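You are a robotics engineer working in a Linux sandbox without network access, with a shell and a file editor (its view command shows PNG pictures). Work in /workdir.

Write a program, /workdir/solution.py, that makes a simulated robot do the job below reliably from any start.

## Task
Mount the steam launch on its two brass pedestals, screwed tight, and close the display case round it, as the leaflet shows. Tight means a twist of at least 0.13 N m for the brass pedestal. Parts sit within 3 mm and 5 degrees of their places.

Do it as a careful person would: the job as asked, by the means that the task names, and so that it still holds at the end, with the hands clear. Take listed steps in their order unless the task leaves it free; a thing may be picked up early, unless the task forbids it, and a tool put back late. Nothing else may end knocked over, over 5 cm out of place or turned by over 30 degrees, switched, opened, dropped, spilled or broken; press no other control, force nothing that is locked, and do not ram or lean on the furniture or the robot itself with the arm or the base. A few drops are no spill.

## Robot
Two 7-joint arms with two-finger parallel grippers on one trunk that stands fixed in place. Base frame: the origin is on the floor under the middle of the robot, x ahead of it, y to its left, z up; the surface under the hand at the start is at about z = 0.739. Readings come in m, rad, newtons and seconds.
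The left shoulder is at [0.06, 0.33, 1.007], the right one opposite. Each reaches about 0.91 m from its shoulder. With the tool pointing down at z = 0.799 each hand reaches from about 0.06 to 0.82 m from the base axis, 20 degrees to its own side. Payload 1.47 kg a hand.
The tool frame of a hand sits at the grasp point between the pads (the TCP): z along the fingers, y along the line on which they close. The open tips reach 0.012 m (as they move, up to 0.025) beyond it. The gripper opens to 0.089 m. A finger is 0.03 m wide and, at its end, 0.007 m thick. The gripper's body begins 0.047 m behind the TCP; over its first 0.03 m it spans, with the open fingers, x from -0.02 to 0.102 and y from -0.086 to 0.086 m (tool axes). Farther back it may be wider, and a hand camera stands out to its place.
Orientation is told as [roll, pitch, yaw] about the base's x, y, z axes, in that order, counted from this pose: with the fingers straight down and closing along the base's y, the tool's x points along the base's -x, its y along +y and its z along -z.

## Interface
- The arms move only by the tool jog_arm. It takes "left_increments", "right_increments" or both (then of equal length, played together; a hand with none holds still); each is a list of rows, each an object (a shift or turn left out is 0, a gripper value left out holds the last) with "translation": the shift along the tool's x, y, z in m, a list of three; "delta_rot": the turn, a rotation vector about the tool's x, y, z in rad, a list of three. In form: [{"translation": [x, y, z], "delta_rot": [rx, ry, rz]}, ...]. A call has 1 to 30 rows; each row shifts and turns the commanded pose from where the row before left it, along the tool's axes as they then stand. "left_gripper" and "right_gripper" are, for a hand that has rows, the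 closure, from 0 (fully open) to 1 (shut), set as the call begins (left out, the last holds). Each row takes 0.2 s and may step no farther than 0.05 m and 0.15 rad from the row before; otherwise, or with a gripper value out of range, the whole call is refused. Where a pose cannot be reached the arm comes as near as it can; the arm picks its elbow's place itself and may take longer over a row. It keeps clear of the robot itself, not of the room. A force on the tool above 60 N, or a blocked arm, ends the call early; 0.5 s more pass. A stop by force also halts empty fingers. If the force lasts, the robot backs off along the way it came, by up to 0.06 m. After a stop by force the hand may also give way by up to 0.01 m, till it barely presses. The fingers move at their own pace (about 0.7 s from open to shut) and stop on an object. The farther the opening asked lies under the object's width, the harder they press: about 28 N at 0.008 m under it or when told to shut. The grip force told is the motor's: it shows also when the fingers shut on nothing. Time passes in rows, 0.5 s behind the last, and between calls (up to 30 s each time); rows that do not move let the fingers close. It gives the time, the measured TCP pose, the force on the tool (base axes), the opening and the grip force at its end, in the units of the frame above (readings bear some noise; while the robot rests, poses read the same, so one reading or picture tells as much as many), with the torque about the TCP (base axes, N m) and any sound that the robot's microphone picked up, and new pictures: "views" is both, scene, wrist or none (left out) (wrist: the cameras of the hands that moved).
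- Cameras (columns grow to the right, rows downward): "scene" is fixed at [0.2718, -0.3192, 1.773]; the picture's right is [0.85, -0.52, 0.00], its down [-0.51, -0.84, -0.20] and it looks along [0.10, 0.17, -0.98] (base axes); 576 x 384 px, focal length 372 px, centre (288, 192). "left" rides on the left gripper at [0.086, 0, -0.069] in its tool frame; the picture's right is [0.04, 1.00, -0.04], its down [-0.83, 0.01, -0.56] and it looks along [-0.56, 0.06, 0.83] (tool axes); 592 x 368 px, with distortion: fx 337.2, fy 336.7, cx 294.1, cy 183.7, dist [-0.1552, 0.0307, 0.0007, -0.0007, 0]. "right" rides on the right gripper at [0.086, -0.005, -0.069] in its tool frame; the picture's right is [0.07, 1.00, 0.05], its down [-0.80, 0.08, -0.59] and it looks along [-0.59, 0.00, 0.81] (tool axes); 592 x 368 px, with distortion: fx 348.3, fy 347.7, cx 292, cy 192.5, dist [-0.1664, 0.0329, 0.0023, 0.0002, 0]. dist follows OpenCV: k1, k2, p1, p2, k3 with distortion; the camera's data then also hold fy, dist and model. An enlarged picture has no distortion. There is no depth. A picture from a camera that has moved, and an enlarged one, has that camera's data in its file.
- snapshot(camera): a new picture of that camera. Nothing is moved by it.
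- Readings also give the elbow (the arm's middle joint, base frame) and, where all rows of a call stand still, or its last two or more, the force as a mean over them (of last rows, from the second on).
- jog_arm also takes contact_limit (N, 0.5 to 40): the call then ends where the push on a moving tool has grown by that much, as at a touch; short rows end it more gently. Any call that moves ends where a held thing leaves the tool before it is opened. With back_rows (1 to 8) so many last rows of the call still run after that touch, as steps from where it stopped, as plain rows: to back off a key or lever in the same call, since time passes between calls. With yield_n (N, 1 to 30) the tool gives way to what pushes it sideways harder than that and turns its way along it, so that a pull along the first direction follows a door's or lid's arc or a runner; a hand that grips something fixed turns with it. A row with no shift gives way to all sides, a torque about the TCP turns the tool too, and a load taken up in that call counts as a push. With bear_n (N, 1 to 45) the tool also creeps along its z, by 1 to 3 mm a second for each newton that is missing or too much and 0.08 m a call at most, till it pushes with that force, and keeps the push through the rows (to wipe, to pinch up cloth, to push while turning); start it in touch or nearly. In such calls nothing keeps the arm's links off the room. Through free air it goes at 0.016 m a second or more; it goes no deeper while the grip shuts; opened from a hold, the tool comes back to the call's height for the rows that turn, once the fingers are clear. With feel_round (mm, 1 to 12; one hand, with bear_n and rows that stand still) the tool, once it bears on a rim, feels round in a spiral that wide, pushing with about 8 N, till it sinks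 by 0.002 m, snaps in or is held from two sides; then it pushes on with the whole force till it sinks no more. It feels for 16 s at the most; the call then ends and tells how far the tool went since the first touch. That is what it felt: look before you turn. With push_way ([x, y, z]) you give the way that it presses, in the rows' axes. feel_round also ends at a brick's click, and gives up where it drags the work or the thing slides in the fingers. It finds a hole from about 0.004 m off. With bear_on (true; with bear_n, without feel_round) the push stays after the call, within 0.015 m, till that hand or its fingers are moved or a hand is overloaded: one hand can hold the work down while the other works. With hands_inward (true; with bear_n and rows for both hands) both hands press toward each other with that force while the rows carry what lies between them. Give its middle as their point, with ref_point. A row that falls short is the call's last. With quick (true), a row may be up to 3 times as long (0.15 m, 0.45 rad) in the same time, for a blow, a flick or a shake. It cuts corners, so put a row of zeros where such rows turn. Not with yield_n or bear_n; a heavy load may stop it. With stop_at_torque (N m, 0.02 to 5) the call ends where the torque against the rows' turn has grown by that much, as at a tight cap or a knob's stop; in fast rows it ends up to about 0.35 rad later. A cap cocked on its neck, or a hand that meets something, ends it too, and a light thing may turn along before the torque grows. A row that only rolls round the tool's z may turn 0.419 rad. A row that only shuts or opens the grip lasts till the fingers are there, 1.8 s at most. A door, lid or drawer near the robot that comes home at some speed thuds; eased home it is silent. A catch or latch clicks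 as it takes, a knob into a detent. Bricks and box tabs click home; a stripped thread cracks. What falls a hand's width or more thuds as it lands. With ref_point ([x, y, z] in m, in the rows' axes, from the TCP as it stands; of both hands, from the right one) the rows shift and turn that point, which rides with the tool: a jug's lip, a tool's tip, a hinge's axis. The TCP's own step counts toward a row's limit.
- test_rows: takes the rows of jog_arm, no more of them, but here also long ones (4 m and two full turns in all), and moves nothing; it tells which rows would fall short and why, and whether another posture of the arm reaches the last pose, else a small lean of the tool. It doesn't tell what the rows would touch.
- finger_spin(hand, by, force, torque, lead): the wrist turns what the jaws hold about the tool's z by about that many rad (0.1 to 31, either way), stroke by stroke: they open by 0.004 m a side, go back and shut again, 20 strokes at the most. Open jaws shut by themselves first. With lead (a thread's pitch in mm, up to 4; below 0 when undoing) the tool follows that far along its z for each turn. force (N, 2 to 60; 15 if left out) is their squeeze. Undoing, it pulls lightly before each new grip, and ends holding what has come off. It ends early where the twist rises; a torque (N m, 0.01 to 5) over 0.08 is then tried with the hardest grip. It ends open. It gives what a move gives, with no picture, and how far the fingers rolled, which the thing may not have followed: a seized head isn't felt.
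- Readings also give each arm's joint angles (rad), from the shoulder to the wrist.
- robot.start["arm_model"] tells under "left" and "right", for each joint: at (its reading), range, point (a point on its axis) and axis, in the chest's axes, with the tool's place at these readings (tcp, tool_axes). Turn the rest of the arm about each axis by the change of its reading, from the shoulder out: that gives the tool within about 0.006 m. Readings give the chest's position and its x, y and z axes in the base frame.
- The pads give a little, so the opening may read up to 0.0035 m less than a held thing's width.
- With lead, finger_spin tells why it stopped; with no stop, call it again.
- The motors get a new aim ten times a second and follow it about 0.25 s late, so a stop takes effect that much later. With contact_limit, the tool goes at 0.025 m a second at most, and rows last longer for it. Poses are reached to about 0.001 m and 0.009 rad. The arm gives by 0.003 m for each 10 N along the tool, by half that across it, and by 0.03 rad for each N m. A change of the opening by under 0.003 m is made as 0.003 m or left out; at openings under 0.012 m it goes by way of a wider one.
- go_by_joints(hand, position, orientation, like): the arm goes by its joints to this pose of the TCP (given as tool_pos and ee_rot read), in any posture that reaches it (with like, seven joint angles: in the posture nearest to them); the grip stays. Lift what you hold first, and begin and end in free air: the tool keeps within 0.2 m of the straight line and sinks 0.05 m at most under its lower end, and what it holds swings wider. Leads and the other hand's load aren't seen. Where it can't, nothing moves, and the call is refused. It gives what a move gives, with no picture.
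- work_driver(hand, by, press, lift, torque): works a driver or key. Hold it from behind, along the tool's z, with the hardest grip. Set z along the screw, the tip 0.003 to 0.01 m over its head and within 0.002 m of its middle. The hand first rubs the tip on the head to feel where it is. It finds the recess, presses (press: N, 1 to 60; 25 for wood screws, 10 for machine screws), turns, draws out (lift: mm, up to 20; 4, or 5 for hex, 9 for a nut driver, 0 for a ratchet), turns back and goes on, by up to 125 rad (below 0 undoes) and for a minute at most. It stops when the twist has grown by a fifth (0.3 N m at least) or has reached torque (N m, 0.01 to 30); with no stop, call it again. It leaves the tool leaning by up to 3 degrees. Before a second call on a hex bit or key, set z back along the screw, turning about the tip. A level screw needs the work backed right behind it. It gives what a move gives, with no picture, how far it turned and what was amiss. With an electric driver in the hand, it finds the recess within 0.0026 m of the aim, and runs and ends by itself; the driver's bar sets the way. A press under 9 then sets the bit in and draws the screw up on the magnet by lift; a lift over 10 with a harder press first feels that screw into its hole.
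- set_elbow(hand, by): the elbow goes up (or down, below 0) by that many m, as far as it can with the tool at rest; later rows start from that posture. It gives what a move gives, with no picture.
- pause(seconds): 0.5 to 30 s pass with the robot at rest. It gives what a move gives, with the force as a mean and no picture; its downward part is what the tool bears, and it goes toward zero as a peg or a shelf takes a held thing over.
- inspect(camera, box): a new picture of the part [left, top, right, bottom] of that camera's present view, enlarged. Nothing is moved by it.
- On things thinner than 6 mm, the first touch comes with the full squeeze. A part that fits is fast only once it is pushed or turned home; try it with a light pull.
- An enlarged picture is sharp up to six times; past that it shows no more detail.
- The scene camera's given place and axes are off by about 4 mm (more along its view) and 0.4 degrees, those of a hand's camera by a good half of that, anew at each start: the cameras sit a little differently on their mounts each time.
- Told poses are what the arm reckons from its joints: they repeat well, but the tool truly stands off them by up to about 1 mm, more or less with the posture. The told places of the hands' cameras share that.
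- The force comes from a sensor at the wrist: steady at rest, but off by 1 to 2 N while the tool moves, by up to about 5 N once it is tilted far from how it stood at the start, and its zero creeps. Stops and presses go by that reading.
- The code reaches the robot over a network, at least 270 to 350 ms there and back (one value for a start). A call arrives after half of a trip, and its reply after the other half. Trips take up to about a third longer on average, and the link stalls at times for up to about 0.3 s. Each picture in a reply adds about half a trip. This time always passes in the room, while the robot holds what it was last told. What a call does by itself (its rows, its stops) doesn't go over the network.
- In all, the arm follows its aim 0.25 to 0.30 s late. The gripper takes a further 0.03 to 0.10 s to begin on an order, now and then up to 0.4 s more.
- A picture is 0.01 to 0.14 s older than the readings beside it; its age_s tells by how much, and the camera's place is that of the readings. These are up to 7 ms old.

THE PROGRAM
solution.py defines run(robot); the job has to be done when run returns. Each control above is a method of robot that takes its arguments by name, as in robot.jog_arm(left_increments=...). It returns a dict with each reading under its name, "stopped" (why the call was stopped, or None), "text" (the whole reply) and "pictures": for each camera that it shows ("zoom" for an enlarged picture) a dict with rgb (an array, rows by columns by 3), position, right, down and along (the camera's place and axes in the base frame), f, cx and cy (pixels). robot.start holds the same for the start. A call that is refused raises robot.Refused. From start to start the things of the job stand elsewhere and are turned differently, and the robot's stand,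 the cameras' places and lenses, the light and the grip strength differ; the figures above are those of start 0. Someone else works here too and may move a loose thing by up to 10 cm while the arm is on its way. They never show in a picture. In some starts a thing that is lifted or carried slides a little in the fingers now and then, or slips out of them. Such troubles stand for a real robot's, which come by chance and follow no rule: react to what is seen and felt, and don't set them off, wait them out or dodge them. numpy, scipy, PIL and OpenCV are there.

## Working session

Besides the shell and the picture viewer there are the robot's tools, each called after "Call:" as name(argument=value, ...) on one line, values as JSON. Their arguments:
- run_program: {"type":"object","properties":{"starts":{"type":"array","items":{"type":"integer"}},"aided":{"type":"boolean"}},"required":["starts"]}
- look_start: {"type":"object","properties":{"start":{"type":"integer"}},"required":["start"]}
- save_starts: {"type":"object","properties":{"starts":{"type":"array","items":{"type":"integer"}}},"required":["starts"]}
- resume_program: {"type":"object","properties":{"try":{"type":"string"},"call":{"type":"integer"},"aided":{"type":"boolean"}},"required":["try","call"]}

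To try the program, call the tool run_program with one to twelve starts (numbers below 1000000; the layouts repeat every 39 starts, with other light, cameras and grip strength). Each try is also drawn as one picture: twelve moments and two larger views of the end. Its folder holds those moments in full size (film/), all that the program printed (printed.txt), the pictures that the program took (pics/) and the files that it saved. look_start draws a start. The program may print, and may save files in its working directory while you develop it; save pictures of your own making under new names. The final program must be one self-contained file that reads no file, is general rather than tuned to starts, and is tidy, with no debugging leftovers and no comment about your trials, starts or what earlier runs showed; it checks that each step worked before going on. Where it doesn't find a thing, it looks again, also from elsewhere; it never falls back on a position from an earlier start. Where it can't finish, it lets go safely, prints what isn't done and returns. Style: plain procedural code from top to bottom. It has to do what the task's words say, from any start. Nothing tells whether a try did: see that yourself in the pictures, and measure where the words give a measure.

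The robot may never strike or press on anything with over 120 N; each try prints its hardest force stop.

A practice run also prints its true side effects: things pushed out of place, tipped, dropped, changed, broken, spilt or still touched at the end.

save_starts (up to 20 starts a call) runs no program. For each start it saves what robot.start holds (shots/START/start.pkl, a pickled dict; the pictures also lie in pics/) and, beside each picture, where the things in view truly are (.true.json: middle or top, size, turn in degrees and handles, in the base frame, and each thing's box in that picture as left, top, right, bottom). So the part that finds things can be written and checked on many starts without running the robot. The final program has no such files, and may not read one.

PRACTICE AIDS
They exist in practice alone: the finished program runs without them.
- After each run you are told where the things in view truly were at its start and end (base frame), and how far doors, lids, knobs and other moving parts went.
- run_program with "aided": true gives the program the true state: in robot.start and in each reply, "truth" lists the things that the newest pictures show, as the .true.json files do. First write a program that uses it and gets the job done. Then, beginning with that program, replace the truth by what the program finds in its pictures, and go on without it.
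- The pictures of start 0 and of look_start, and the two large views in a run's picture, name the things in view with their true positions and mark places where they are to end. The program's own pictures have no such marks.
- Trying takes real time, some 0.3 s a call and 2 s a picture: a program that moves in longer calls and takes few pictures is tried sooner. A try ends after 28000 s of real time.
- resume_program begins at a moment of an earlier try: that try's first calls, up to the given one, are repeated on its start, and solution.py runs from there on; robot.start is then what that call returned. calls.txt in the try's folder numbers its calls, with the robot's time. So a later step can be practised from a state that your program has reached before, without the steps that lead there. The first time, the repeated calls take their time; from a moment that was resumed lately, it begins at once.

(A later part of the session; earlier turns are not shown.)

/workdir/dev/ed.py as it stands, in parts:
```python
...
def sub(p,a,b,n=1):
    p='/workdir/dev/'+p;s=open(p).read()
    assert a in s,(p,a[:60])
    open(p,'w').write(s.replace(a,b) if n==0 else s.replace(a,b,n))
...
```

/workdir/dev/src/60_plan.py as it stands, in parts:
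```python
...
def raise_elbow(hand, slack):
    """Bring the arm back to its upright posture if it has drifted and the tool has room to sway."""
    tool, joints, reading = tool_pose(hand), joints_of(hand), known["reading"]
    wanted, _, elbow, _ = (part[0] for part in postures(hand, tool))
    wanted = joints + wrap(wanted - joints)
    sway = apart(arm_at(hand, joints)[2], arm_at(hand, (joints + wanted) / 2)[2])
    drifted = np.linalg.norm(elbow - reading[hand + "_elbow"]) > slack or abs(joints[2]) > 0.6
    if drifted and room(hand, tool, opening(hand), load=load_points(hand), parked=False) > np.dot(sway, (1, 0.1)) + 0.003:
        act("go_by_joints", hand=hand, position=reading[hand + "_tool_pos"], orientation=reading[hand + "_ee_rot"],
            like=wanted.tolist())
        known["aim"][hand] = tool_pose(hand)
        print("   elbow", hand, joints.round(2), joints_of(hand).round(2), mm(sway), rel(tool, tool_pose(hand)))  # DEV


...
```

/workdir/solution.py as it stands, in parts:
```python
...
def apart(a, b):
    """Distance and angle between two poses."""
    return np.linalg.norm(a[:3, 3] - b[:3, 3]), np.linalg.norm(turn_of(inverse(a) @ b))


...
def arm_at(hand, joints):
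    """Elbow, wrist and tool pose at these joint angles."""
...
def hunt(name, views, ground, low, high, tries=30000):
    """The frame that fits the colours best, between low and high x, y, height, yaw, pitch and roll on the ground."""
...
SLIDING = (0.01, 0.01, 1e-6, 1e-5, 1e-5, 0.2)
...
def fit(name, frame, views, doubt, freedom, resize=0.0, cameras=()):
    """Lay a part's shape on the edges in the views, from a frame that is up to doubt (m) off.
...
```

```bash
cd /workdir/dev && sed -n 1640,2080p /tmp/final.py
```

```text
        hand, _ = go_to_see("left", "rack", spot(board, (20, 250, 70)), 0.3, slant, ways=[way + heading(board[:3, 0])])
        views.append(snapshot(hand))
    offsets = []
    for name in [name for name in RACK if name not in known["taken"]]:
        known["at"][name] = hunt_pane(name, views, rack_slot(name)[:3, 3], seeds_about(name, rack_slot(name)))[0]
        offsets.append(carry(inverse(rack_slot(name)), middle_of(name))[1])
    known["at"]["board"] = board @ shift(np.clip(np.median(offsets or 0), -0.004, 0.004) * Y)


def check_board():
    """See whether the board has been pushed, with all that stands on it."""
    before, views = known["at"]["board"], overview()
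    bounds = [(0.1 * end, 0.1 * end, -sized(BOARD_THICKNESS), 0.2 * end, 0, 0) for end in (-1, 1)]
    old, new = (fit("board", one, views, 0.006, SLIDING) for one in (before, hunt("board", views, before, *bounds, 4000)))
    board, support = new if new[1] > old[1] + 0.05 else old
    if support > 0.5 and np.dot(apart(before, board), (1, 0.2)) > 0.009:
        push = board @ inverse(before)
        known["pushed"] = push @ known["pushed"]
        for frames in (known["at"], known["taken"]):
            frames.update({name: push @ frame for name, frame in frames.items()})
        known["at"].update({name: rack_slot(name) for name in RACK if name not in known["taken"]})
        place_roughly(["base"], views)
        find("base")
        find_panes()


def search_pane(name, near):
    """Look all round a point for a pane. Gives its likely frames: in the case, fallen in any way, flat on the felt."""
    views = look_round(nearer_hand(near), name, near, 0.38, (0.2, 0.55, 0.55, 0.55))
    base, support = fit("base", known["at"]["base"], views, 0.003, SLIDING)
    if support > 0.6:
        known["at"]["base"] = base
    maps = edge_maps(name, views)
    for frame in slot_frames(name, free_sides(name))[::2]:
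        if edge_scores(pane_outlines(name, frame), views, maps, 20)[2] > 0.5:
            return [frame]
    home = known["taken"].get(name, rack_slot(name))
    found = [hunt_pane(name, views, near, seeds_about(name, home), seeds_on_lines(name, views, maps, near)),
             hunt_pane(name, views, near, seeds_on_felt(name))]
    return [one[0] for one in sorted(found, key=lambda one: -sum(one[1:]))]


def survey():
    """Find all parts, and correct the hands' cameras."""
    known["lost"].clear()
    views = find_board() + overview()
    known["at"]["board"] = fit("board", known["at"]["board"], views, 0.008, LEVEL, 0.03)[0]
    place_roughly(("base", "lid", "launch"), views)
    known["at"]["base"] = fit("base", known["at"]["base"], views, 0.006, LEVEL, 0.02)[0]
    known["at"].update({name: rack_slot(name) for name in RACK})
    hand = nearer_hand(middle_of("base"))
    calibrate(hand)
    known["at"]["board"] = fit("board", known["at"]["board"], views, 0.004, SLIDING)[0]
    place_roughly(("lid", "launch", *PEDESTALS), views)
    find_plate(hand)
    find_panes()


def guesses(name, views):
    """Frames from which to start fitting a part: as it was, or going by its colours near there."""
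    yield known["at"][name]
    if name in PEDESTALS:
        standing = [(0, (0, 0.05), (0, 0.002)), (0, (0, 0.05)), (0, (3.09, 3.14))]
        for yaw, *bounds in [*standing, *product(np.arange(4) * np.pi / 2, [(1.3, 1.85)])]:
            frame = hunt_on_board(name, views, 0.025, (yaw, yaw + np.pi / 2), *bounds)
            yield from (frame @ turn(spin * Z) for spin in np.arange(3) * FLAT / 3)
    else:
        yield from (hunt_on_board(name, views, 0.025, (yaw, yaw + 3.5)) for yaw in (0, 2, 4))


def agreement(name, frame, views):
    """The share of a part's edges that the views show, each view being allowed a small error of its own."""
    return np.mean([fit(name, frame, [view], MM, (MM,) * 3 + (0.01,) * 3)[1] for view in views])


def measure(hand, name):
    """Look at a loose part from two sides. True if it is near where it was thought to be."""
    distance = {"pedestal": 0.17, "launch": 0.24}.get(kind_of(name), 0.3)
    views = look_round(hand, name, carry(known["at"][name], outline_points(name)), distance, (0.3, 0.6), 0.02)
    if name in RACK:
        frame, support, clearness = hunt_pane(name, views, middle_of(name), seeds_about(name, known["at"][name]))
        fits = [(bedded(name, frame), support + max(0, clearness - 0.5))]
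    elif name in PEDESTALS:
        fits = [fit(name, frame, views, 0.0015, LOOSE) for frame in guesses(name, views)]
        fits = [(frame, max(support, 0.25 * support + 0.75 * agreement(name, frame, views))) for frame, support in fits]
    else:
        fits = [fit(name, frame, views, 0.004, SLIDING if name == "base" else LOOSE) for frame in guesses(name, views)]
    frame, support = max(fits, key=lambda found: found[1])
    if seen := support > (0.7 if name in RACK else 0.64):
        known["at"][name] = frame
        rear = carry(inverse(table_frame()) @ frame, corners_of(name))[:, 0].max()
        known["leaflet"] = np.clip(rear + 0.006 - sized(LEAFLET), known["leaflet"], 0.1)
    return seen


def sightings(name):
    """Frames in which a part may be: where it was, unless it is lost, then what searches from ever other sides find."""
    before, near = known["at"][name], np.r_[middle_of(name)[:2], known["at"]["board"][2, 3] + 0.03]
    way_back = (known["taken"].get(name, before)[:3, 3] - near) * (1, 1, 0)
    if name not in known["lost"]:
        known["lost"].add(name)
        yield before
    for share, stray in ((0.35, 0), (0.8, 0.04), (0, 0.1)):
        known["at"][name] = before
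        if name in RACK:
            yield from search_pane(name, near + share * way_back + stray * level(CHANCE.uniform(0, 2 * np.pi)))
        else:
            place_roughly([name], overview(CHANCE.uniform(-0.3, 0.3)) + overview(CHANCE.uniform(0.8, 1.5)))
            yield known["at"][name]
    known["at"][name] = before


def find(name, hand=None):
    """Measure a loose part; if it is no longer where it was, search for it."""
    for frame in sightings(name):
        known["at"][name] = frame
        if (name in RACK and slots_of(name)) or measure(hand or nearer_hand(middle_of(name)), name):
            known["lost"].remove(name)
            return
        hand = None
    raise Trouble(f"the {name} is not to be found")


def glance(hand, name, *freedoms, least=0.5):
    """From where the hand is, check and correct a part's frame. False if the part isn't there.

    A later freedom counts only if it accounts for clearly more edges than the one before.
    """
    view = close_up(hand, carry(known["at"][name], outline_points(name)))
    fits = [fit(name, known["at"][name], [view], 0.002, freedom) for freedom in freedoms]
    frame, support = fits[np.argmax([found[1] - 0.15 * i for i, found in enumerate(fits)])]
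    if support > least:
        known["at"][name] = frame
    return support > least


# ---------------------------------------------------------------- taking and placing

def holder(name):
    return next((hand for hand, held in known["held"].items() if held[0] == name), None)


def tool_for(hand, frame):
    """The tool pose that brings the held part to the frame."""
    return frame @ inverse(known["held"][hand][1])


def bottom_of(name, frame):
    return carry(frame, corners_of(name))[:, 2].min()


def take(hand, name, grip):
    """Come down on the part and grip it."""
    park(other(hand))
    frame = known["at"][name]
    tool, up = frame @ grip["tool"], way_out(frame, grip)
    depths = (carry(frame, corners_of(name)) - carry(tool, tip_length(grip["open"]) * Z)) @ up
    rise = depths.max() + np.abs(up @ tool[:3, :2]) @ (0.015, grip["open"] / 2) + 0.012
    travel(hand, raised(tool, rise, up), grip["open"])
    freedom = np.r_[0.002 * np.abs(grip["across"]) + (0.02 if name in RACK else 0.2) * MM, 1e-4, 1e-4, 1e-4]
    in_sight = share_in_sight(hand, tool_pose(hand), name, carry(frame, outline_points(name))) > 0.4
    if in_sight and not glance(hand, name, freedom, least=0.4):
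        known["failed"].append(tool)
        known["lost"].add(name)
        raise Trouble(f"the {name} has moved")
    tool = known["at"][name] @ grip["tool"]
    glide(hand, raised(tool, rise - 0.006, up))
    if lower(hand, rise - 0.006, 4, up=up) or over(tool_pose(hand), tool, up) < 0.003:
        set_fingers(hand, 0)
    if abs(opening(hand) - grip["width"] - grip["wedge"] / 2) > 0.0015 + 0.1 * grip["width"] + grip["wedge"] / 2:
        known["failed"].append(tool)
        set_fingers(hand, grip["open"])
        move(hand, raised(tool, rise, up), 0.012)
        raise Trouble(f"the fingers did not get hold of the {name}")
    pinch = inverse(tool_pose(hand)) @ tool @ shift(0.015 * Z)
    square = shift(-pinch[1, 3] * Y) @ turn_about(pinch[:3, 3], np.cross(pinch[:3, 1], Y))
    known["held"][hand] = name, square @ pinch @ inverse(grip["shut"] @ shift(0.015 * Z))
    known["width"], known["taken"][name] = grip["width"], known["at"][name]
    known["mounted"].pop(name, None)


def lift_off(hand, height=0.03):
    """Raise the part that was just gripped, first drawing it out from under anything that overhangs it."""
    name, grip = known["held"][hand]
    start, frame = known["aim"][hand], known["taken"][name]
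    points = place(frame, SKINS[kind_of(name)][0][:250])

    def snag(draw):
        steps = np.r_[np.linspace(0 * draw, draw, 4), draw + np.outer(np.arange(0.01, 0.11, 0.01), Z)]
        gaps = np.minimum(distance_to(points + steps[:, None], things_but(name, "board")).min(1),
                          room(hand, shift(steps) @ start, opening(hand)))
        return np.sum(np.maximum(min(gaps[0], 0) - 0.003 - gaps, 0)) + 0.02 * np.linalg.norm(draw)

    if snag(0 * Z):
        draw = min((reach * (level(way) + 0.15 * Z) for reach in (0, 0.015, 0.035, 0.07)
                    for way in np.arange(0, 6.2, 0.4)), key=snag)
        move(hand, shift(draw) @ start, 0.005, contact_limit=12)
    sag = max(0, bottom_of(name, frame) - bottom_of(name, start @ grip))
    lift(hand, height + sag, 0.008 if name in RACK else 0.012)
    known["lifted"] = known["aim"][hand]


def fetch(name, make_plan, rearrange):
    """Find the part and grip it as planned, rearranging it for as long as there is no plan. Gives the hand."""
    for _ in range(4):
        if name not in known["mounted"]:
            find(name, (make_plan(name) or [None])[0])
        if plan := make_plan(name):
            take(plan[0], name, plan[1])
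            return plan[0]
        if not rearrange(name):
            break
    raise Trouble(f"there is no way to carry the {name}")


def bring(hand, tool):
    park(other(hand))
    travel(hand, within_reach(hand, tool)[0])


def look_in_hand(hand, freedom=LOOSE, view=None):
    """Measure how the held part sits in the fingers: it may have slid down or swung between them."""
    name = known["held"][hand][0]
    before, tool = known["at"][name], tool_pose(hand)
    view = view or close_up(hand, carry(raised(before, -0.003), outline_points(name)), 0.012)
    stride = 0.002 if name in PEDESTALS else 0.004
    swings = np.arange(0, 0.4, 2 * stride / np.ptp(corners_of(name), axis=0).max())
    frame, support = before, 0
    for swing, drop in product(np.outer(swings, (1, -1)).ravel()[1:], stride * np.arange(7)):
        guess = turn_about(carry(tool, 0.015 * Z), swing * tool[:3, 1]) @ raised(before, -drop)
        fitted = fit(name, guess, [view], 0.45 * stride, freedom)
        if fitted[1] > support + 0.02:
            frame, support = fitted
        if support > (0.7 if swing else 0.92):
            break
    if support < 0.55:
        raise Trouble(f"the {name} does not sit in the fingers as it should")
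    known["at"][name], known["held"][hand] = frame, (name, inverse(tool) @ frame)


def come_to_watch(hand):
    """A hand's own camera sees its pane only edge on, so the other hand comes to look at its face, if it can."""
    name = known["held"][hand][0]
    frame = known["at"][name]
    points = np.concatenate([carry(raised(frame, height), outline_points(name)) for height in (0, -0.04)])
    stand = best_view(other(hand), name, points, 0.28, 0.9, ways=[heading(side * frame[:3, 1]) for side in (-1, 1)])
    if stand:
        travel(other(hand), stand[0], FULL_OPENING)


def watch_pane(hand):
    """Measure, against the posts in the other hand's picture, how the pane sits in the fingers."""
    if not is_parked(other(hand)):
        name = known["held"][hand][0]
        view = close_up(other(hand), carry(raised(known["at"][name], -0.02), outline_points(name)), 0.04)
        base, support = fit("base", known["at"]["base"], [view], 0.002, (0.002,) * 3 + (0.004,) * 3)
        if support > 0.55:
            view["told"] = known["at"]["base"] @ inverse(base) @ view["told"]
        look_in_hand(hand, (0.01, 1e-5, 0.01, 1e-5, 0.2, 1e-5), view)


def check_base(hand):
    before = known["at"]["base"]
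    if not glance(hand, "base", CREEPING, SLIDING):
        find("base", other(hand))
        park(other(hand))
    if np.any(np.greater(apart(before, known["at"]["base"]), (0.01, 0.07))):
        raise Trouble("the base has moved")


def let_go(hand, play, rise):
    relieve(hand)
    del known["held"][hand]
    set_fingers(hand, opening(hand) + play)
    glide(hand, raised(known["aim"][hand], rise), 0.02)


def handiest(hand, goals, rise, costs=0):
    """Which of the frames the hand can best bring its part to."""
    tools = tool_for(hand, np.array(goals))
    return np.argmax(merit_of(hand, tools, opening(hand) + 0.012, rise=rise) - costs - 0.03 * effort(hand, tools))


def confirm(hand, name, goal):
    """Look whether a part that was let go sits at its goal in the case. Of a pane, only the upper rim shows well."""
    seat = inverse(known["at"]["base"]) @ goal
    known["at"][name] = goal
    views = look_round(hand, name, carry(goal, outline_points(name)), 0.28, (0.35, 0.65), 0.03)
    base, base_support = fit("base", known["at"]["base"], views, 0.003, LEVEL)
    part, freedom = (kind_of(name) + " rim", (0.002, 0.002, 0.01, 1e-5, 0.02, 0.1)) if name in RACK else (name, LOOSE)
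    known["at"][name], support = fit(part, base @ seat, views, 0.0015, freedom)
    known["lost"] |= {thing for thing, seen in (("base", base_support), (name, support)) if seen < 0.5}
    if known["lost"] & {"base", name} or not sits_at(name, base @ seat):
        raise Trouble(f"the {name} does not sit in its place")
    base[2, 3] = known["at"]["base"][2, 3]
    known["at"].update({"base": base, name: base @ seat})
    known["mounted"][name] = seat


def height_over(name, goal):
    return over(known["at"][name], goal)


def feel_in(hand, goal, depth, offsets, look=look_in_hand):
    """Lower the held part from just over the depth above its goal till it enters, trying each offset (mm, mm, rad).

    A part that catches at one end swings in the fingers with hardly any force, so it is looked at each time.
    """
    name = known["held"][hand][0]
    look(hand)
    for x, y, yaw in offsets:
        mouth = raised(goal @ nudge((x * MM, y * MM, 0, 0, 0, yaw)), depth)
        glide(hand, raised(tool_for(hand, mouth), 0.005), 0.01)
        lower(hand, 0.015, 4)
        look(hand)
        if height_over(name, mouth) < -min(0.006, 0.55 * depth) and apart(mouth, known["at"][name])[1] < 0.04:
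            return
        glide(hand, raised(known["aim"][hand], mouth[2, 3] + 0.007 - bottom_of(name, known["at"][name])), 0.01)
    raise Trouble(f"the {name} does not go in")


# ---------------------------------------------------------------- putting parts aside

def open_places(name, attitudes, prices=(0, 0)):
    """Frames in which the part would rest free on the board in one of the attitudes, and their costs.

    The best lie far from the table's edge, and within reach both of the hand that brings and of the one that mounts.
    """
    board, obstacles, places, costs = known["at"]["board"], clutter(name), [], []
    spots = spot(board, [(x, y, 1) for x in range(-120, 121, 20) for y in range(-320, 321, 20)])
    ends = [middle_of(name), seat_of(name) if name in PEDESTALS else middle_of("base")]
    spare = np.min([postures(nearer_hand(end), pose(TOOL_DOWN, spots + 0.06 * Z))[1] for end in ends], 0)
    flaws = np.maximum(0, -0.04 - carry(inverse(board), spots)[:, 0]) + 8 * np.maximum(0, 0.02 - spare)
    merit = np.minimum(distance_to(spots + 0.003 * Z, obstacles), 0.07) - 0.05 * cdist(spots, ends).sum(1) - 0.3 * flaws
    for _ in range(9):
        best = merit.argmax()
        merit[np.linalg.norm(spots - spots[best], axis=1) < 0.05] = -1
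        for (attitude, price), yaw in product(zip(attitudes, prices), np.arange(12) * np.pi / 6):
            frame = resting(name, (turn(yaw * Z) @ attitude)[None, :3, :3], spots[[best]])[0]
            if distance_to(carry(frame, outline_points(name)), obstacles).min() > 0.012:
                places.append(frame)
                costs.append(price + 3 * np.linalg.norm(spots[best] - ends[0]) + 12 * flaws[best])
    return np.array(places), np.array(costs)


def set_down(hand, goals, costs=0):
    """Set the held part down in the handiest of the frames; for a pane, these are in the rack."""
    name = known["held"][hand][0]
    goal = goals[handiest(hand, goals, 0.04, costs)]
    bring(hand, raised(tool_for(hand, goal), 0.02 if name in PEDESTALS else 0.04))
    if name in RACK:
        with suppress(Trouble):
            come_to_watch(hand)
            watch_pane(hand)
        feel_in(hand, goal, sized(RACK_DEPTH), [(0, y, 0) for y in (0, 1, -1, 2, -2, 3, -3)], lambda _: None)
    lower(hand, height_over(name, goal) + 0.008, 2.5)
    let_go(hand, 0.012, 0.05)


def put_back(hand):
    name = known["held"][hand][0]
    set_down(hand, rack_frames(name) if name in RACK else [known["taken"][name]])


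def relay(name, grips, goals, costs=0):
    """Take the part to one of the frames. False if there is no way."""
    if plan := len(goals) and plan_carry(name, grips, goals, costs=costs):
        take(plan[0], name, plan[1])
        lift_off(plan[0])
        set_down(plan[0], goals, costs)
    return bool(plan)


def stand_up(name):
    """Lean a lying pedestal on its foot's rim so that it drops upright; failing that, lay it in the open."""
    frame = known["at"][name]
    leaning = [turn(tilt * np.cross(upper_flat(frame), Z)) for tilt in (0.25, 0.4, 0.55)]
    if abs(frame[2, 2]) < 0.5 and relay(name, side_grips(frame), *open_places(name, leaning, (0.5, 0.8, 1.1))):
        return True
    toppling = [turn(2.4 * level(way)) for way in (0, 4 * FLAT)]
    return relay(name, any_grips(frame), *open_places(name, toppling if frame[2, 2] < -0.7 else [frame]))


def lay_out_launch(name):
    """Lay the launch on its side where it can be taken to its pedestals."""
    frame = known["at"][name]
    places, costs = open_places(name, [turn(np.copysign(1.1, frame[2, 1]) * X)])
    for i, candidate in enumerate(places):
        known["at"][name] = candidate
        costs[i] -= (plan_launch(name) or (0, 0, -20))[2]
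    known["at"][name] = frame
    return relay(name, launch_grips(100) + keel_grips(), places, costs)


def ways_to_edge(name):
    """Level moves, step by step, that leave a lying pane jutting over the board's front edge; the best first."""
    frame, middle, board, ways = known["at"][name], middle_of(name), known["at"]["board"], []
    rim = np.linspace(*pane_outlines(name, frame).swapaxes(0, 1), 10).reshape(-1, 3) + 0.003 * Z
    rim = np.c_[rim, np.ones(len(rim))]
    wanted = np.minimum(distance_to(rim[:, :3], clutter(name)), 0.006)
    for aside, yaw in product((0, -0.025, 0.025, -0.06, 0.06, -0.1, 0.1), (0, -0.7, 0.7, 1.57)):
        end = carry(board, (sized(-146), carry(inverse(board), middle)[1] + aside, 0))
        last = np.r_[(end - middle)[:2], 0, 0, 0, wrap(2 * (yaw - heading((inverse(board) @ frame)[:3, 0]))) / 2]
        bends = CHANCE.random((40, 1)) * last + CHANCE.normal(size=(40, 6)) * (0.02, 0.02, 0, 0, 0, 0.4)
        values = np.concatenate([np.linspace(0, bends, 7, axis=1), np.linspace(bends, last, 7, axis=1)[:, 1:]], 1)
        moves = shift(middle) @ nudge(values) @ shift(-middle)
        gaps = distance_to(np.einsum("wsij,pj->wspi", moves[..., :3, :], rim), clutter(name))
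        snags = np.maximum(wanted - gaps, 0).max(2).sum(1)
        costs = 10 * snags + np.linalg.norm(np.diff(values, axis=1) * (1, 1, 0, 0, 0, 0.04), axis=2).sum(1)
        if snags[costs.argmin()] < 0.02:
            ways.append((costs.min(), moves[costs.argmin()]))
    return [way for _, way in sorted(ways, key=lambda way: way[0])]


def plan_dragging(name, way):
    """The hand, its opening and its pose for dragging a lying pane that way; None if it can't be taken from there."""
    frame, middle = known["at"][name], middle_of(name)
    known["at"][name] = way[-1] @ lying_flat([(*middle[:2], spot(known["at"]["board"], 1.5 * Z)[2])],
                                             [heading(frame[:3, 0])])[0, 0]
    worthwhile = plan_carry(name, pane_grips(name), rack_frames(name)) or plan_pane(name, free_sides(name))
    known["at"][name] = frame
    points = middle + [frame[:3, :3] @ (x, 0, z) for x, z in product((0, -0.02, 0.02), repeat=2)]
    for width, hand in product((0.05, 0.03, 0.013) if worthwhile else (), HANDS):
        tools = np.array([tips_at(point + 0.002 * Z, -Z, level(yaw), width) for point in points
                          for yaw in np.arange(0, 6.2, 0.4)])
        merit = merit_of(hand, way[:, None] @ tools, width, [name]).reshape(len(way), -1).min(0)
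        if merit.max() > -50:
            return hand, width, tools[np.argmax(merit - 20 * np.linalg.norm(tools[:, :2, 3] - middle[:2], axis=1))]
    return None


def drag_pane(name):
    """A pane that lies flat can't be pinched: draw it to the board's edge under the finger tips."""
    for way in ways_to_edge(name) if abs(known["at"][name][2, 1]) > 0.9 else ():
        if plan := plan_dragging(name, way):
            hand, width, tool = plan
            park(other(hand))
            travel(hand, raised(tool, 0.025), width)
            lower(hand, 0.035, 3)
            stages = way @ known["aim"][hand]
            follow(hand, [step for a, b in zip(stages, stages[1:]) for step in line(a, b, 0.007, 0.07)], bear_n=6)
```

```bash
cd /workdir/dev && sed -n 2080,2410p /tmp/final.py
```

```text
            follow(hand, [step for a, b in zip(stages, stages[1:]) for step in line(a, b, 0.007, 0.07)], bear_n=6)
            known["at"][name], known["aim"][hand] = way[-1] @ known["at"][name], tool_pose(hand)
            glide(hand, raised(tool_pose(hand), 0.04), 0.008)
            return True
    return False


def rack_pane(name):
    return relay(name, pane_grips(name), rack_frames(name)) or drag_pane(name)


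# ---------------------------------------------------------------- the pedestals

def upright(name):
    return known["at"][name][2, 2] > 0.85


def screwing_pose(seat, yaw):
    """The tool pose for a pedestal that stands at the seat, with the camera heading that way."""
    return tips_at(seat + 3.5 * MM * Z, -Z, level(yaw - np.pi / 2), foot_width())


def free_sector(hand, seat):
    """The first heading and the size of the widest clockwise swing that the hand can make round the seat."""
    step = np.pi / 36
    yaws = heading(shoulder_of(hand) - seat) - step * np.arange(1, 72)
    tools = np.array([screwing_pose(seat + 0.001 * Z, yaw) for yaw in yaws])
    posts = distance_to(np.array([carry(tool, hand_balls(hand, 0.036)[:, :3]) for tool in tools]),
                        [(SHAPES["base"][2:6], known["at"]["base"])]) - hand_balls(hand, 0.036)[:, 3]
    free = (ease(hand, tools) > 0.2) & (posts.min(1) > 0.008) & (room(hand, tools, 0.036, ["base", *PEDESTALS]) > 0.01)
    runs = ndimage.label(free)[0]
    widest = np.flatnonzero(runs == np.argmax(np.bincount(runs, minlength=2)[1:]) + 1)
    return (yaws[widest[0]], step * (len(widest) - 1)) if len(widest) else (0, 0)


def seat_of(name):
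    return spot(known["at"]["base"], (PEDESTALS[name] * STUD_X, 0, FLOOR))


def stroke_for(hand, name):
    """The heading at which the strokes begin, and their length: a whole number of the foot's flats."""
    first, size = free_sector(hand, seat_of(name))
    stroke = min(size // FLAT - 1, 6) * FLAT
    return first - (size - stroke - FLAT) / 2 - 0.2 * FLAT, stroke


def plan_screwing(name):
    """The best hand and grip for taking an upright pedestal and screwing it down; None if there is no way."""
    if not upright(name):
        return None
    plans, grips = [], foot_grips()
    tools = known["at"][name] @ np.array([grip["tool"] for grip in grips])
    for hand in HANDS:
        first, stroke = stroke_for(hand, name)
        merit = (merit_of(hand, tools, grips[0]["open"], [name]) - 0.05 * effort(hand, tools) + stroke
                 + ease(hand, raised(screwing_pose(seat_of(name), first - stroke / 2), 0.1))
                 + 10 * on_stud(name) * tools[:, :3, 0] @ level(first))
        if stroke > 0.9 * FLAT and merit.max() > -50:
            plans.append((merit.max(), hand, grips[merit.argmax()]))
    return max(plans, key=lambda plan: plan[0])[1:] if plans else None


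def put_on_stud(hand, name, yaw):
    """Lower the held pedestal till the stud is in its bore."""
    bring(hand, raised(screwing_pose(seat_of(name), yaw), 0.08))
    check_base(hand)
    glide(hand, raised(screwing_pose(seat_of(name), yaw), 0.04))
    check_base(hand)
    look_in_hand(hand)
    frame = known["at"][name]
    goal = pose((turn(np.cross(frame[:3, 2], Z)) @ frame)[:3, :3], seat_of(name))
    for offset in [0 * X] + [1.3 * MM * level(angle) for angle in np.arange(6) * np.pi / 3]:
        glide(hand, shift(offset + 0.015 * Z) @ tool_for(hand, goal), 0.01)
        lower(hand, 0.015, 8, 0.003)
        if height_over(name, goal) < 0.0074:
            return
    raise Trouble(f"the {name} does not go on its stud")


def spin(hand, by, step, sink=0.0, wait=0, **options):
    """Turn clockwise about the upright through the pedestal, after some rows of rest."""
    start, count = known["aim"][hand], int(abs(by) / step) + 1
    shares = np.r_[np.zeros(wait), np.arange(1, count + 1) / count]
    middle = carry(start, 0.02 * Z)
    return follow(hand, [raised(turn_about(middle, -share * by * Z) @ start, -share * sink) for share in shares],
                  **options)


def tighten(hand, stroke, idle):
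    """Turn on in small steps, holding the base down. True once the twist is well over what is asked."""
    set_fingers(hand, 0)
    press(hand, 5, idle[0], 0.004)
    most = gone = 0
    while gone < stroke and (gone < 0.3 or most > 0.06):
        step = 0.08 if most < 0.11 else 0.035
        spin(hand, step, 0.03)
        now, gone = abs(twist(hand) - idle[1]), gone + step
        if now > 0.21 or (most > 0.16 and now < most - 0.03):
            return True
        most = max(most, now)
    return False


def screw_down(hand, name, stroke, idle, free):
    """Turn the pedestal stroke by stroke, gripping flat after flat, till it is tight. free tells if it is loose."""
    del known["held"][hand]
    known["aim"][hand] = tool = tool_pose(hand)
    ready = turn_about(carry(tool, 0.02 * Z), np.cross(tool[:3, 2], -Z)) @ tool
    centred = screwing_pose(known["at"][name][:3, 3] - 0.5 * MM * Z, heading(tool[:3, 0]))
    if np.any(np.greater(apart(centred @ shift(0.02 * Z), tool @ shift(0.02 * Z)), (0.0018, 0.03))):
        set_fingers(hand, foot_width() + 0.01)
        move(hand, ready := centred)
    for _ in range(int(32 / stroke) + 6):
        if free:
            free = spin(hand, stroke, 0.15, 0.0008 + PITCH * stroke / 2 / np.pi, 3, width=0, stop_at_torque=0.07)
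        elif tighten(hand, stroke, idle):
            return
        else:
            free = abs(twist(hand) - idle[1]) < 0.06
        if abs(opening(hand) - foot_width()) > 0.002:
            raise Trouble(f"the {name} has come off its stud")
        gone = (heading(ready[:3, 0]) - heading(tool_pose(hand)[:3, 0]) + 0.5) % (2 * np.pi) - 0.5
        back = np.round(gone / FLAT - 0.3) * FLAT
        spin(hand, -back, 0.4, -0.0008, 3, width=foot_width() + 0.01)
        ready, known["aim"][hand] = raised(ready, -PITCH * back / 2 / np.pi), tool_pose(hand)
        move(hand, ready @ turn((gone - back) * Z))
    raise Trouble(f"the {name} does not get tight")


def on_stud(name):
    return upright(name) and np.linalg.norm(known["at"][name][:3, 3] - seat_of(name)) < 0.005


def mount_pedestal(name):
    if holder(name) and known["held"][holder(name)][1][2, 2] > -0.95:
        put_back(holder(name))
    hand = holder(name) or fetch(name, plan_screwing, stand_up)
    first, stroke = stroke_for(hand, name)
    idle, fresh = (force(hand)[2], twist(hand)), not on_stud(name)
    if fresh:
        lift_off(hand)
        idle = force(hand)[2], twist(hand)
        put_on_stud(hand, name, first)
    screw_down(hand, name, stroke, idle, fresh)
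    known["at"][name] = pose(tool_pose(hand)[:3, :3] @ TOOL_DOWN, seat_of(name))
    known["aim"][hand] = tool_pose(hand)
    set_fingers(hand, foot_width() + 0.012)
    lift(hand, 0.04)
    seen = glance(hand, "base", CREEPING, SLIDING) and glance(hand, name, (5e-4, 5e-4, 0.01, 1e-4, 1e-4, 0.2))
    lift(hand, 0.08, 0.03)
    if not seen or not on_stud(name):
        raise Trouble(f"the {name} does not sit on its stud")
    known["mounted"][name] = shift(sized((PEDESTALS[name] * STUD_X, 0, FLOOR)))


# ---------------------------------------------------------------- the launch, the panes and the lid

def mount_launch(name):
    hand = holder(name)
    if not hand:
        hand = fetch(name, plan_launch, lay_out_launch)
        lift_off(hand, 0.04)
    bring(hand, raised(tool_for(hand, launch_goal()), 0.11))
    check_base(hand)
    look_in_hand(hand)
    glide(hand, raised(tool_for(hand, launch_goal()), 0.035))
    feel_in(hand, launch_goal(), sized(KEEL), [(0, 0, 0), (2, 0, 0), (-2, 0, 0), (0, 2, 0), (0, -2, 0)])
    lower(hand, 0.015, 10)
    let_go(hand, 0.012, 0.1)
    confirm(hand, name, launch_goal())


def slide_pane_in(name, sides, costs=0):
    depth = sized(POST_TOP - FLOOR)
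    hand = holder(name)
    if not hand:
        hand = fetch(name, lambda pane: plan_pane(pane, sides, costs), rack_pane)
        in_grooves = known["at"][name][2, 2] > 0.99 and height_over(name, known["at"]["base"]) > 0.016
        lift_off(hand, max(0.03, in_grooves * (0.01 - height_over(name, in_base(0, 0, POST_TOP)))))
    way = handiest(hand, slot_frames(name, sides), depth + 0.015, costs)
    above = raised(tool_for(hand, slot_frames(name, sides)[way]), depth + 0.015)
    inward = shift(-0.03 * sides[way // 2] * known["at"]["base"][:3, int("long" in name)])
    bring(hand, inward @ above)
    check_base(hand)
    come_to_watch(hand)
    watch_pane(hand)
    goal = slot_frames(name, sides)[way]
    above = raised(tool_for(hand, goal), depth + 0.015)
    if above[2, 3] > known["aim"][hand][2, 3]:
        glide(hand, within_reach(hand, inward @ above)[0])
    glide(hand, above)
    skew = 1.6 / PANE_LENGTH[kind_of(name)]
    offsets = [(0, 0, 0), (0, 0.8, 0), (0, -0.8, 0), (0.9, 0, 0), (-0.9, 0, 0), (0, 0, skew), (0, 0, -skew)]
    feel_in(hand, goal, depth, offsets, watch_pane)
    park(other(hand))
    lower(hand, height_over(name, goal) + 0.008, 8, 0.005)
    if height_over(name, goal) > 0.025:
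        lift(hand, depth + 0.015 - height_over(name, goal), 0.008)
        raise Trouble(f"the {name} sticks")
    let_go(hand, 0.012, 0.05)
    confirm(hand, name, goal)


def mount_pane(name):
    """Put a pane in the side that suits it and its twin; a side that is hard to reach is served from the other."""
    def toil(pane, side):
        return -(plan_pane(pane, [side]) or (0, 0, -20))[2]

    twin, sides = twin_of(name), free_sides(name)
    if slots_of(name) and not holder(name):
        confirm(nearer_hand(middle_of(name)), name, slot_frames(name, slots_of(name))[0])
    elif len(sides) == 2:
        slide_pane_in(name, sides, np.repeat([min(toil(twin, -side), 2) for side in sides], 2))
    else:
        if not holder(name) and toil(name, sides[0]) > 2 + toil(twin, sides[0]) + toil(name, -sides[0]):
            slide_pane_in(twin, sides)
        slide_pane_in(name, free_sides(name))


def mount_lid(name):
    hand = holder(name)
    if not hand:
        hand = fetch(name, plan_lid, lambda lid: relay(lid, knob_grips(), *open_places(lid, [np.eye(4)])))
        lift_off(hand, 0.04)
    look_in_hand(hand)
    way = handiest(hand, lid_goals(), 0.035)
    bring(hand, raised(tool_for(hand, lid_goals()[way]), 0.035))
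    check_base(hand)
    goal = lid_goals()[way]
    feel_in(hand, goal, sized(LID_REBATE), [(0, 0, 0), (0, 1.2, 0), (0, -1.2, 0), (1.2, 0, 0), (-1.2, 0, 0)])
    lower(hand, 0.01, 10)
    let_go(hand, 0.014, 0.05)
    confirm(hand, name, goal)


# ---------------------------------------------------------------- the job

def secure_panes():
    """A pane that stands loose beside its slot in the rack would topple at the first jolt, so it is put in."""
    for hand in [*known["held"]]:
        put_back(hand)
    for name in RACK:
        if not racked(name):
            find(name)
            if not racked(name):
                rack_pane(name)


def mount_pair(kind, mount):
    """Begin with one that is held, else with one that was tried less or is out of the rack: it may be in the way."""
    names = [name for name in PARTS if kind_of(name) == kind and name not in known["mounted"]]
    names.sort(key=lambda name: (not holder(name), known["tried"].count(name), name in RACK and racked(name)))
    for name in names:
        known["tried"].append(name)
        mount(name)


def back_off():
    """Stop pushing, and take each hand off whatever it is at."""
    for hand in HANDS:
        if not is_parked(hand):
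            relieve(hand)
            if hand in known["held"]:
                rise_clear(hand, opening(hand))
            elif opening(hand) < 0.07:
                set_fingers(hand, opening(hand) + 0.008 * (known["reading"][hand + "_grasp_force"] > 5))
                rise_clear(hand, FULL_OPENING)


def went_well(step, *arguments):
    try:
        step(*arguments)
    except (Trouble, known["robot"].Refused, ValueError, IndexError) as trouble:
        print(f"Trouble: {trouble}")
        return False
    return True


def recover(thoroughly):
    """Back off and find what was lost; if need be, also put the held part back or look at the whole board."""
    back_off()
    if thoroughly and known["held"]:
        put_back(*known["held"])
        find("base")
    elif thoroughly:
        check_board()
    for name in sorted(known["lost"] & {"base", *PARTS}):
        find(name)


def insist(step, *arguments):
    """Do a step, and again from wherever it went wrong. True once it is done."""
    loads = []
    for attempt in range(ATTEMPTS):
        if stuck := len(loads) > 1 and loads[-1] == loads[-2]:
            loads = []
        ready = not attempt or (went_well(back_off) if step is survey else went_well(recover, stuck))
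        if ready and went_well(step, *arguments):
            return True
        loads.append([*known["held"]])
    return False


def leave_here(hand):
    lower(hand, 0.3, 3)
    let_go(hand, 0.012, 0.05)


def clear_hands():
    went_well(back_off)
    for way_of_letting_go, hand in product((put_back, leave_here), HANDS):
        if hand in known["held"]:
            went_well(way_of_letting_go, hand)
    for hand in HANDS:
        went_well(park, hand)


def run(robot):
    wake(robot)
    steps = [(survey,), (secure_panes,), (mount_pair, "pedestal", mount_pedestal), (mount_launch, "launch"),
             (check_board,), (mount_pair, "short pane", mount_pane), (mount_pair, "long pane", mount_pane),
             (mount_lid, "lid")]
    for step in steps:
        if not insist(*step):
            break
    clear_hands()
    missing = [name for name in PARTS if name not in known["mounted"]]
    print("Not done, still to be mounted: " + ", ".join(missing) if missing else "Done: the launch is in its case.")
```

```bash
cd /workdir/dev && python3 - <<'E'
from ed import sub
sub('src/60_plan.py','''    sway = apart(arm_at(hand, joints)[2], arm_at(hand, (joints + wanted) / 2)[2])
''','''    sway = np.dot(apart(arm_at(hand, joints)[2], arm_at(hand, (joints + wanted) / 2)[2]), (1, 0.1))
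''')
sub('src/60_plan.py','parked=False) > np.dot(sway, (1, 0.1)) + 0.003:','parked=False) > sway + 0.003:')
sub('src/70_find.py','''    old, new = (fit("board", one, views, 0.006, SLIDING) for one in (before, hunt("board", views, before, *bounds, 4000)))
''','''    hunted = hunt("board", views, before, *bounds, 4000)
    old, new = (fit("board", frame, views, 0.006, SLIDING) for frame in (before, hunted))
''')
E
cp -r src /tmp/src_046; ./final.sh; grep -n "DEV\|open(" /workdir/solution.py | head; python3 -c "import ast;ast.parse(open('/workdir/solution.py').read())"; python3 -m pyflakes /workdir/solution.py 2>&1 | head
```

```text
unused ['run', 'skin_of']
2408 /workdir/solution.py
python3.13: No module named pyflakes
```

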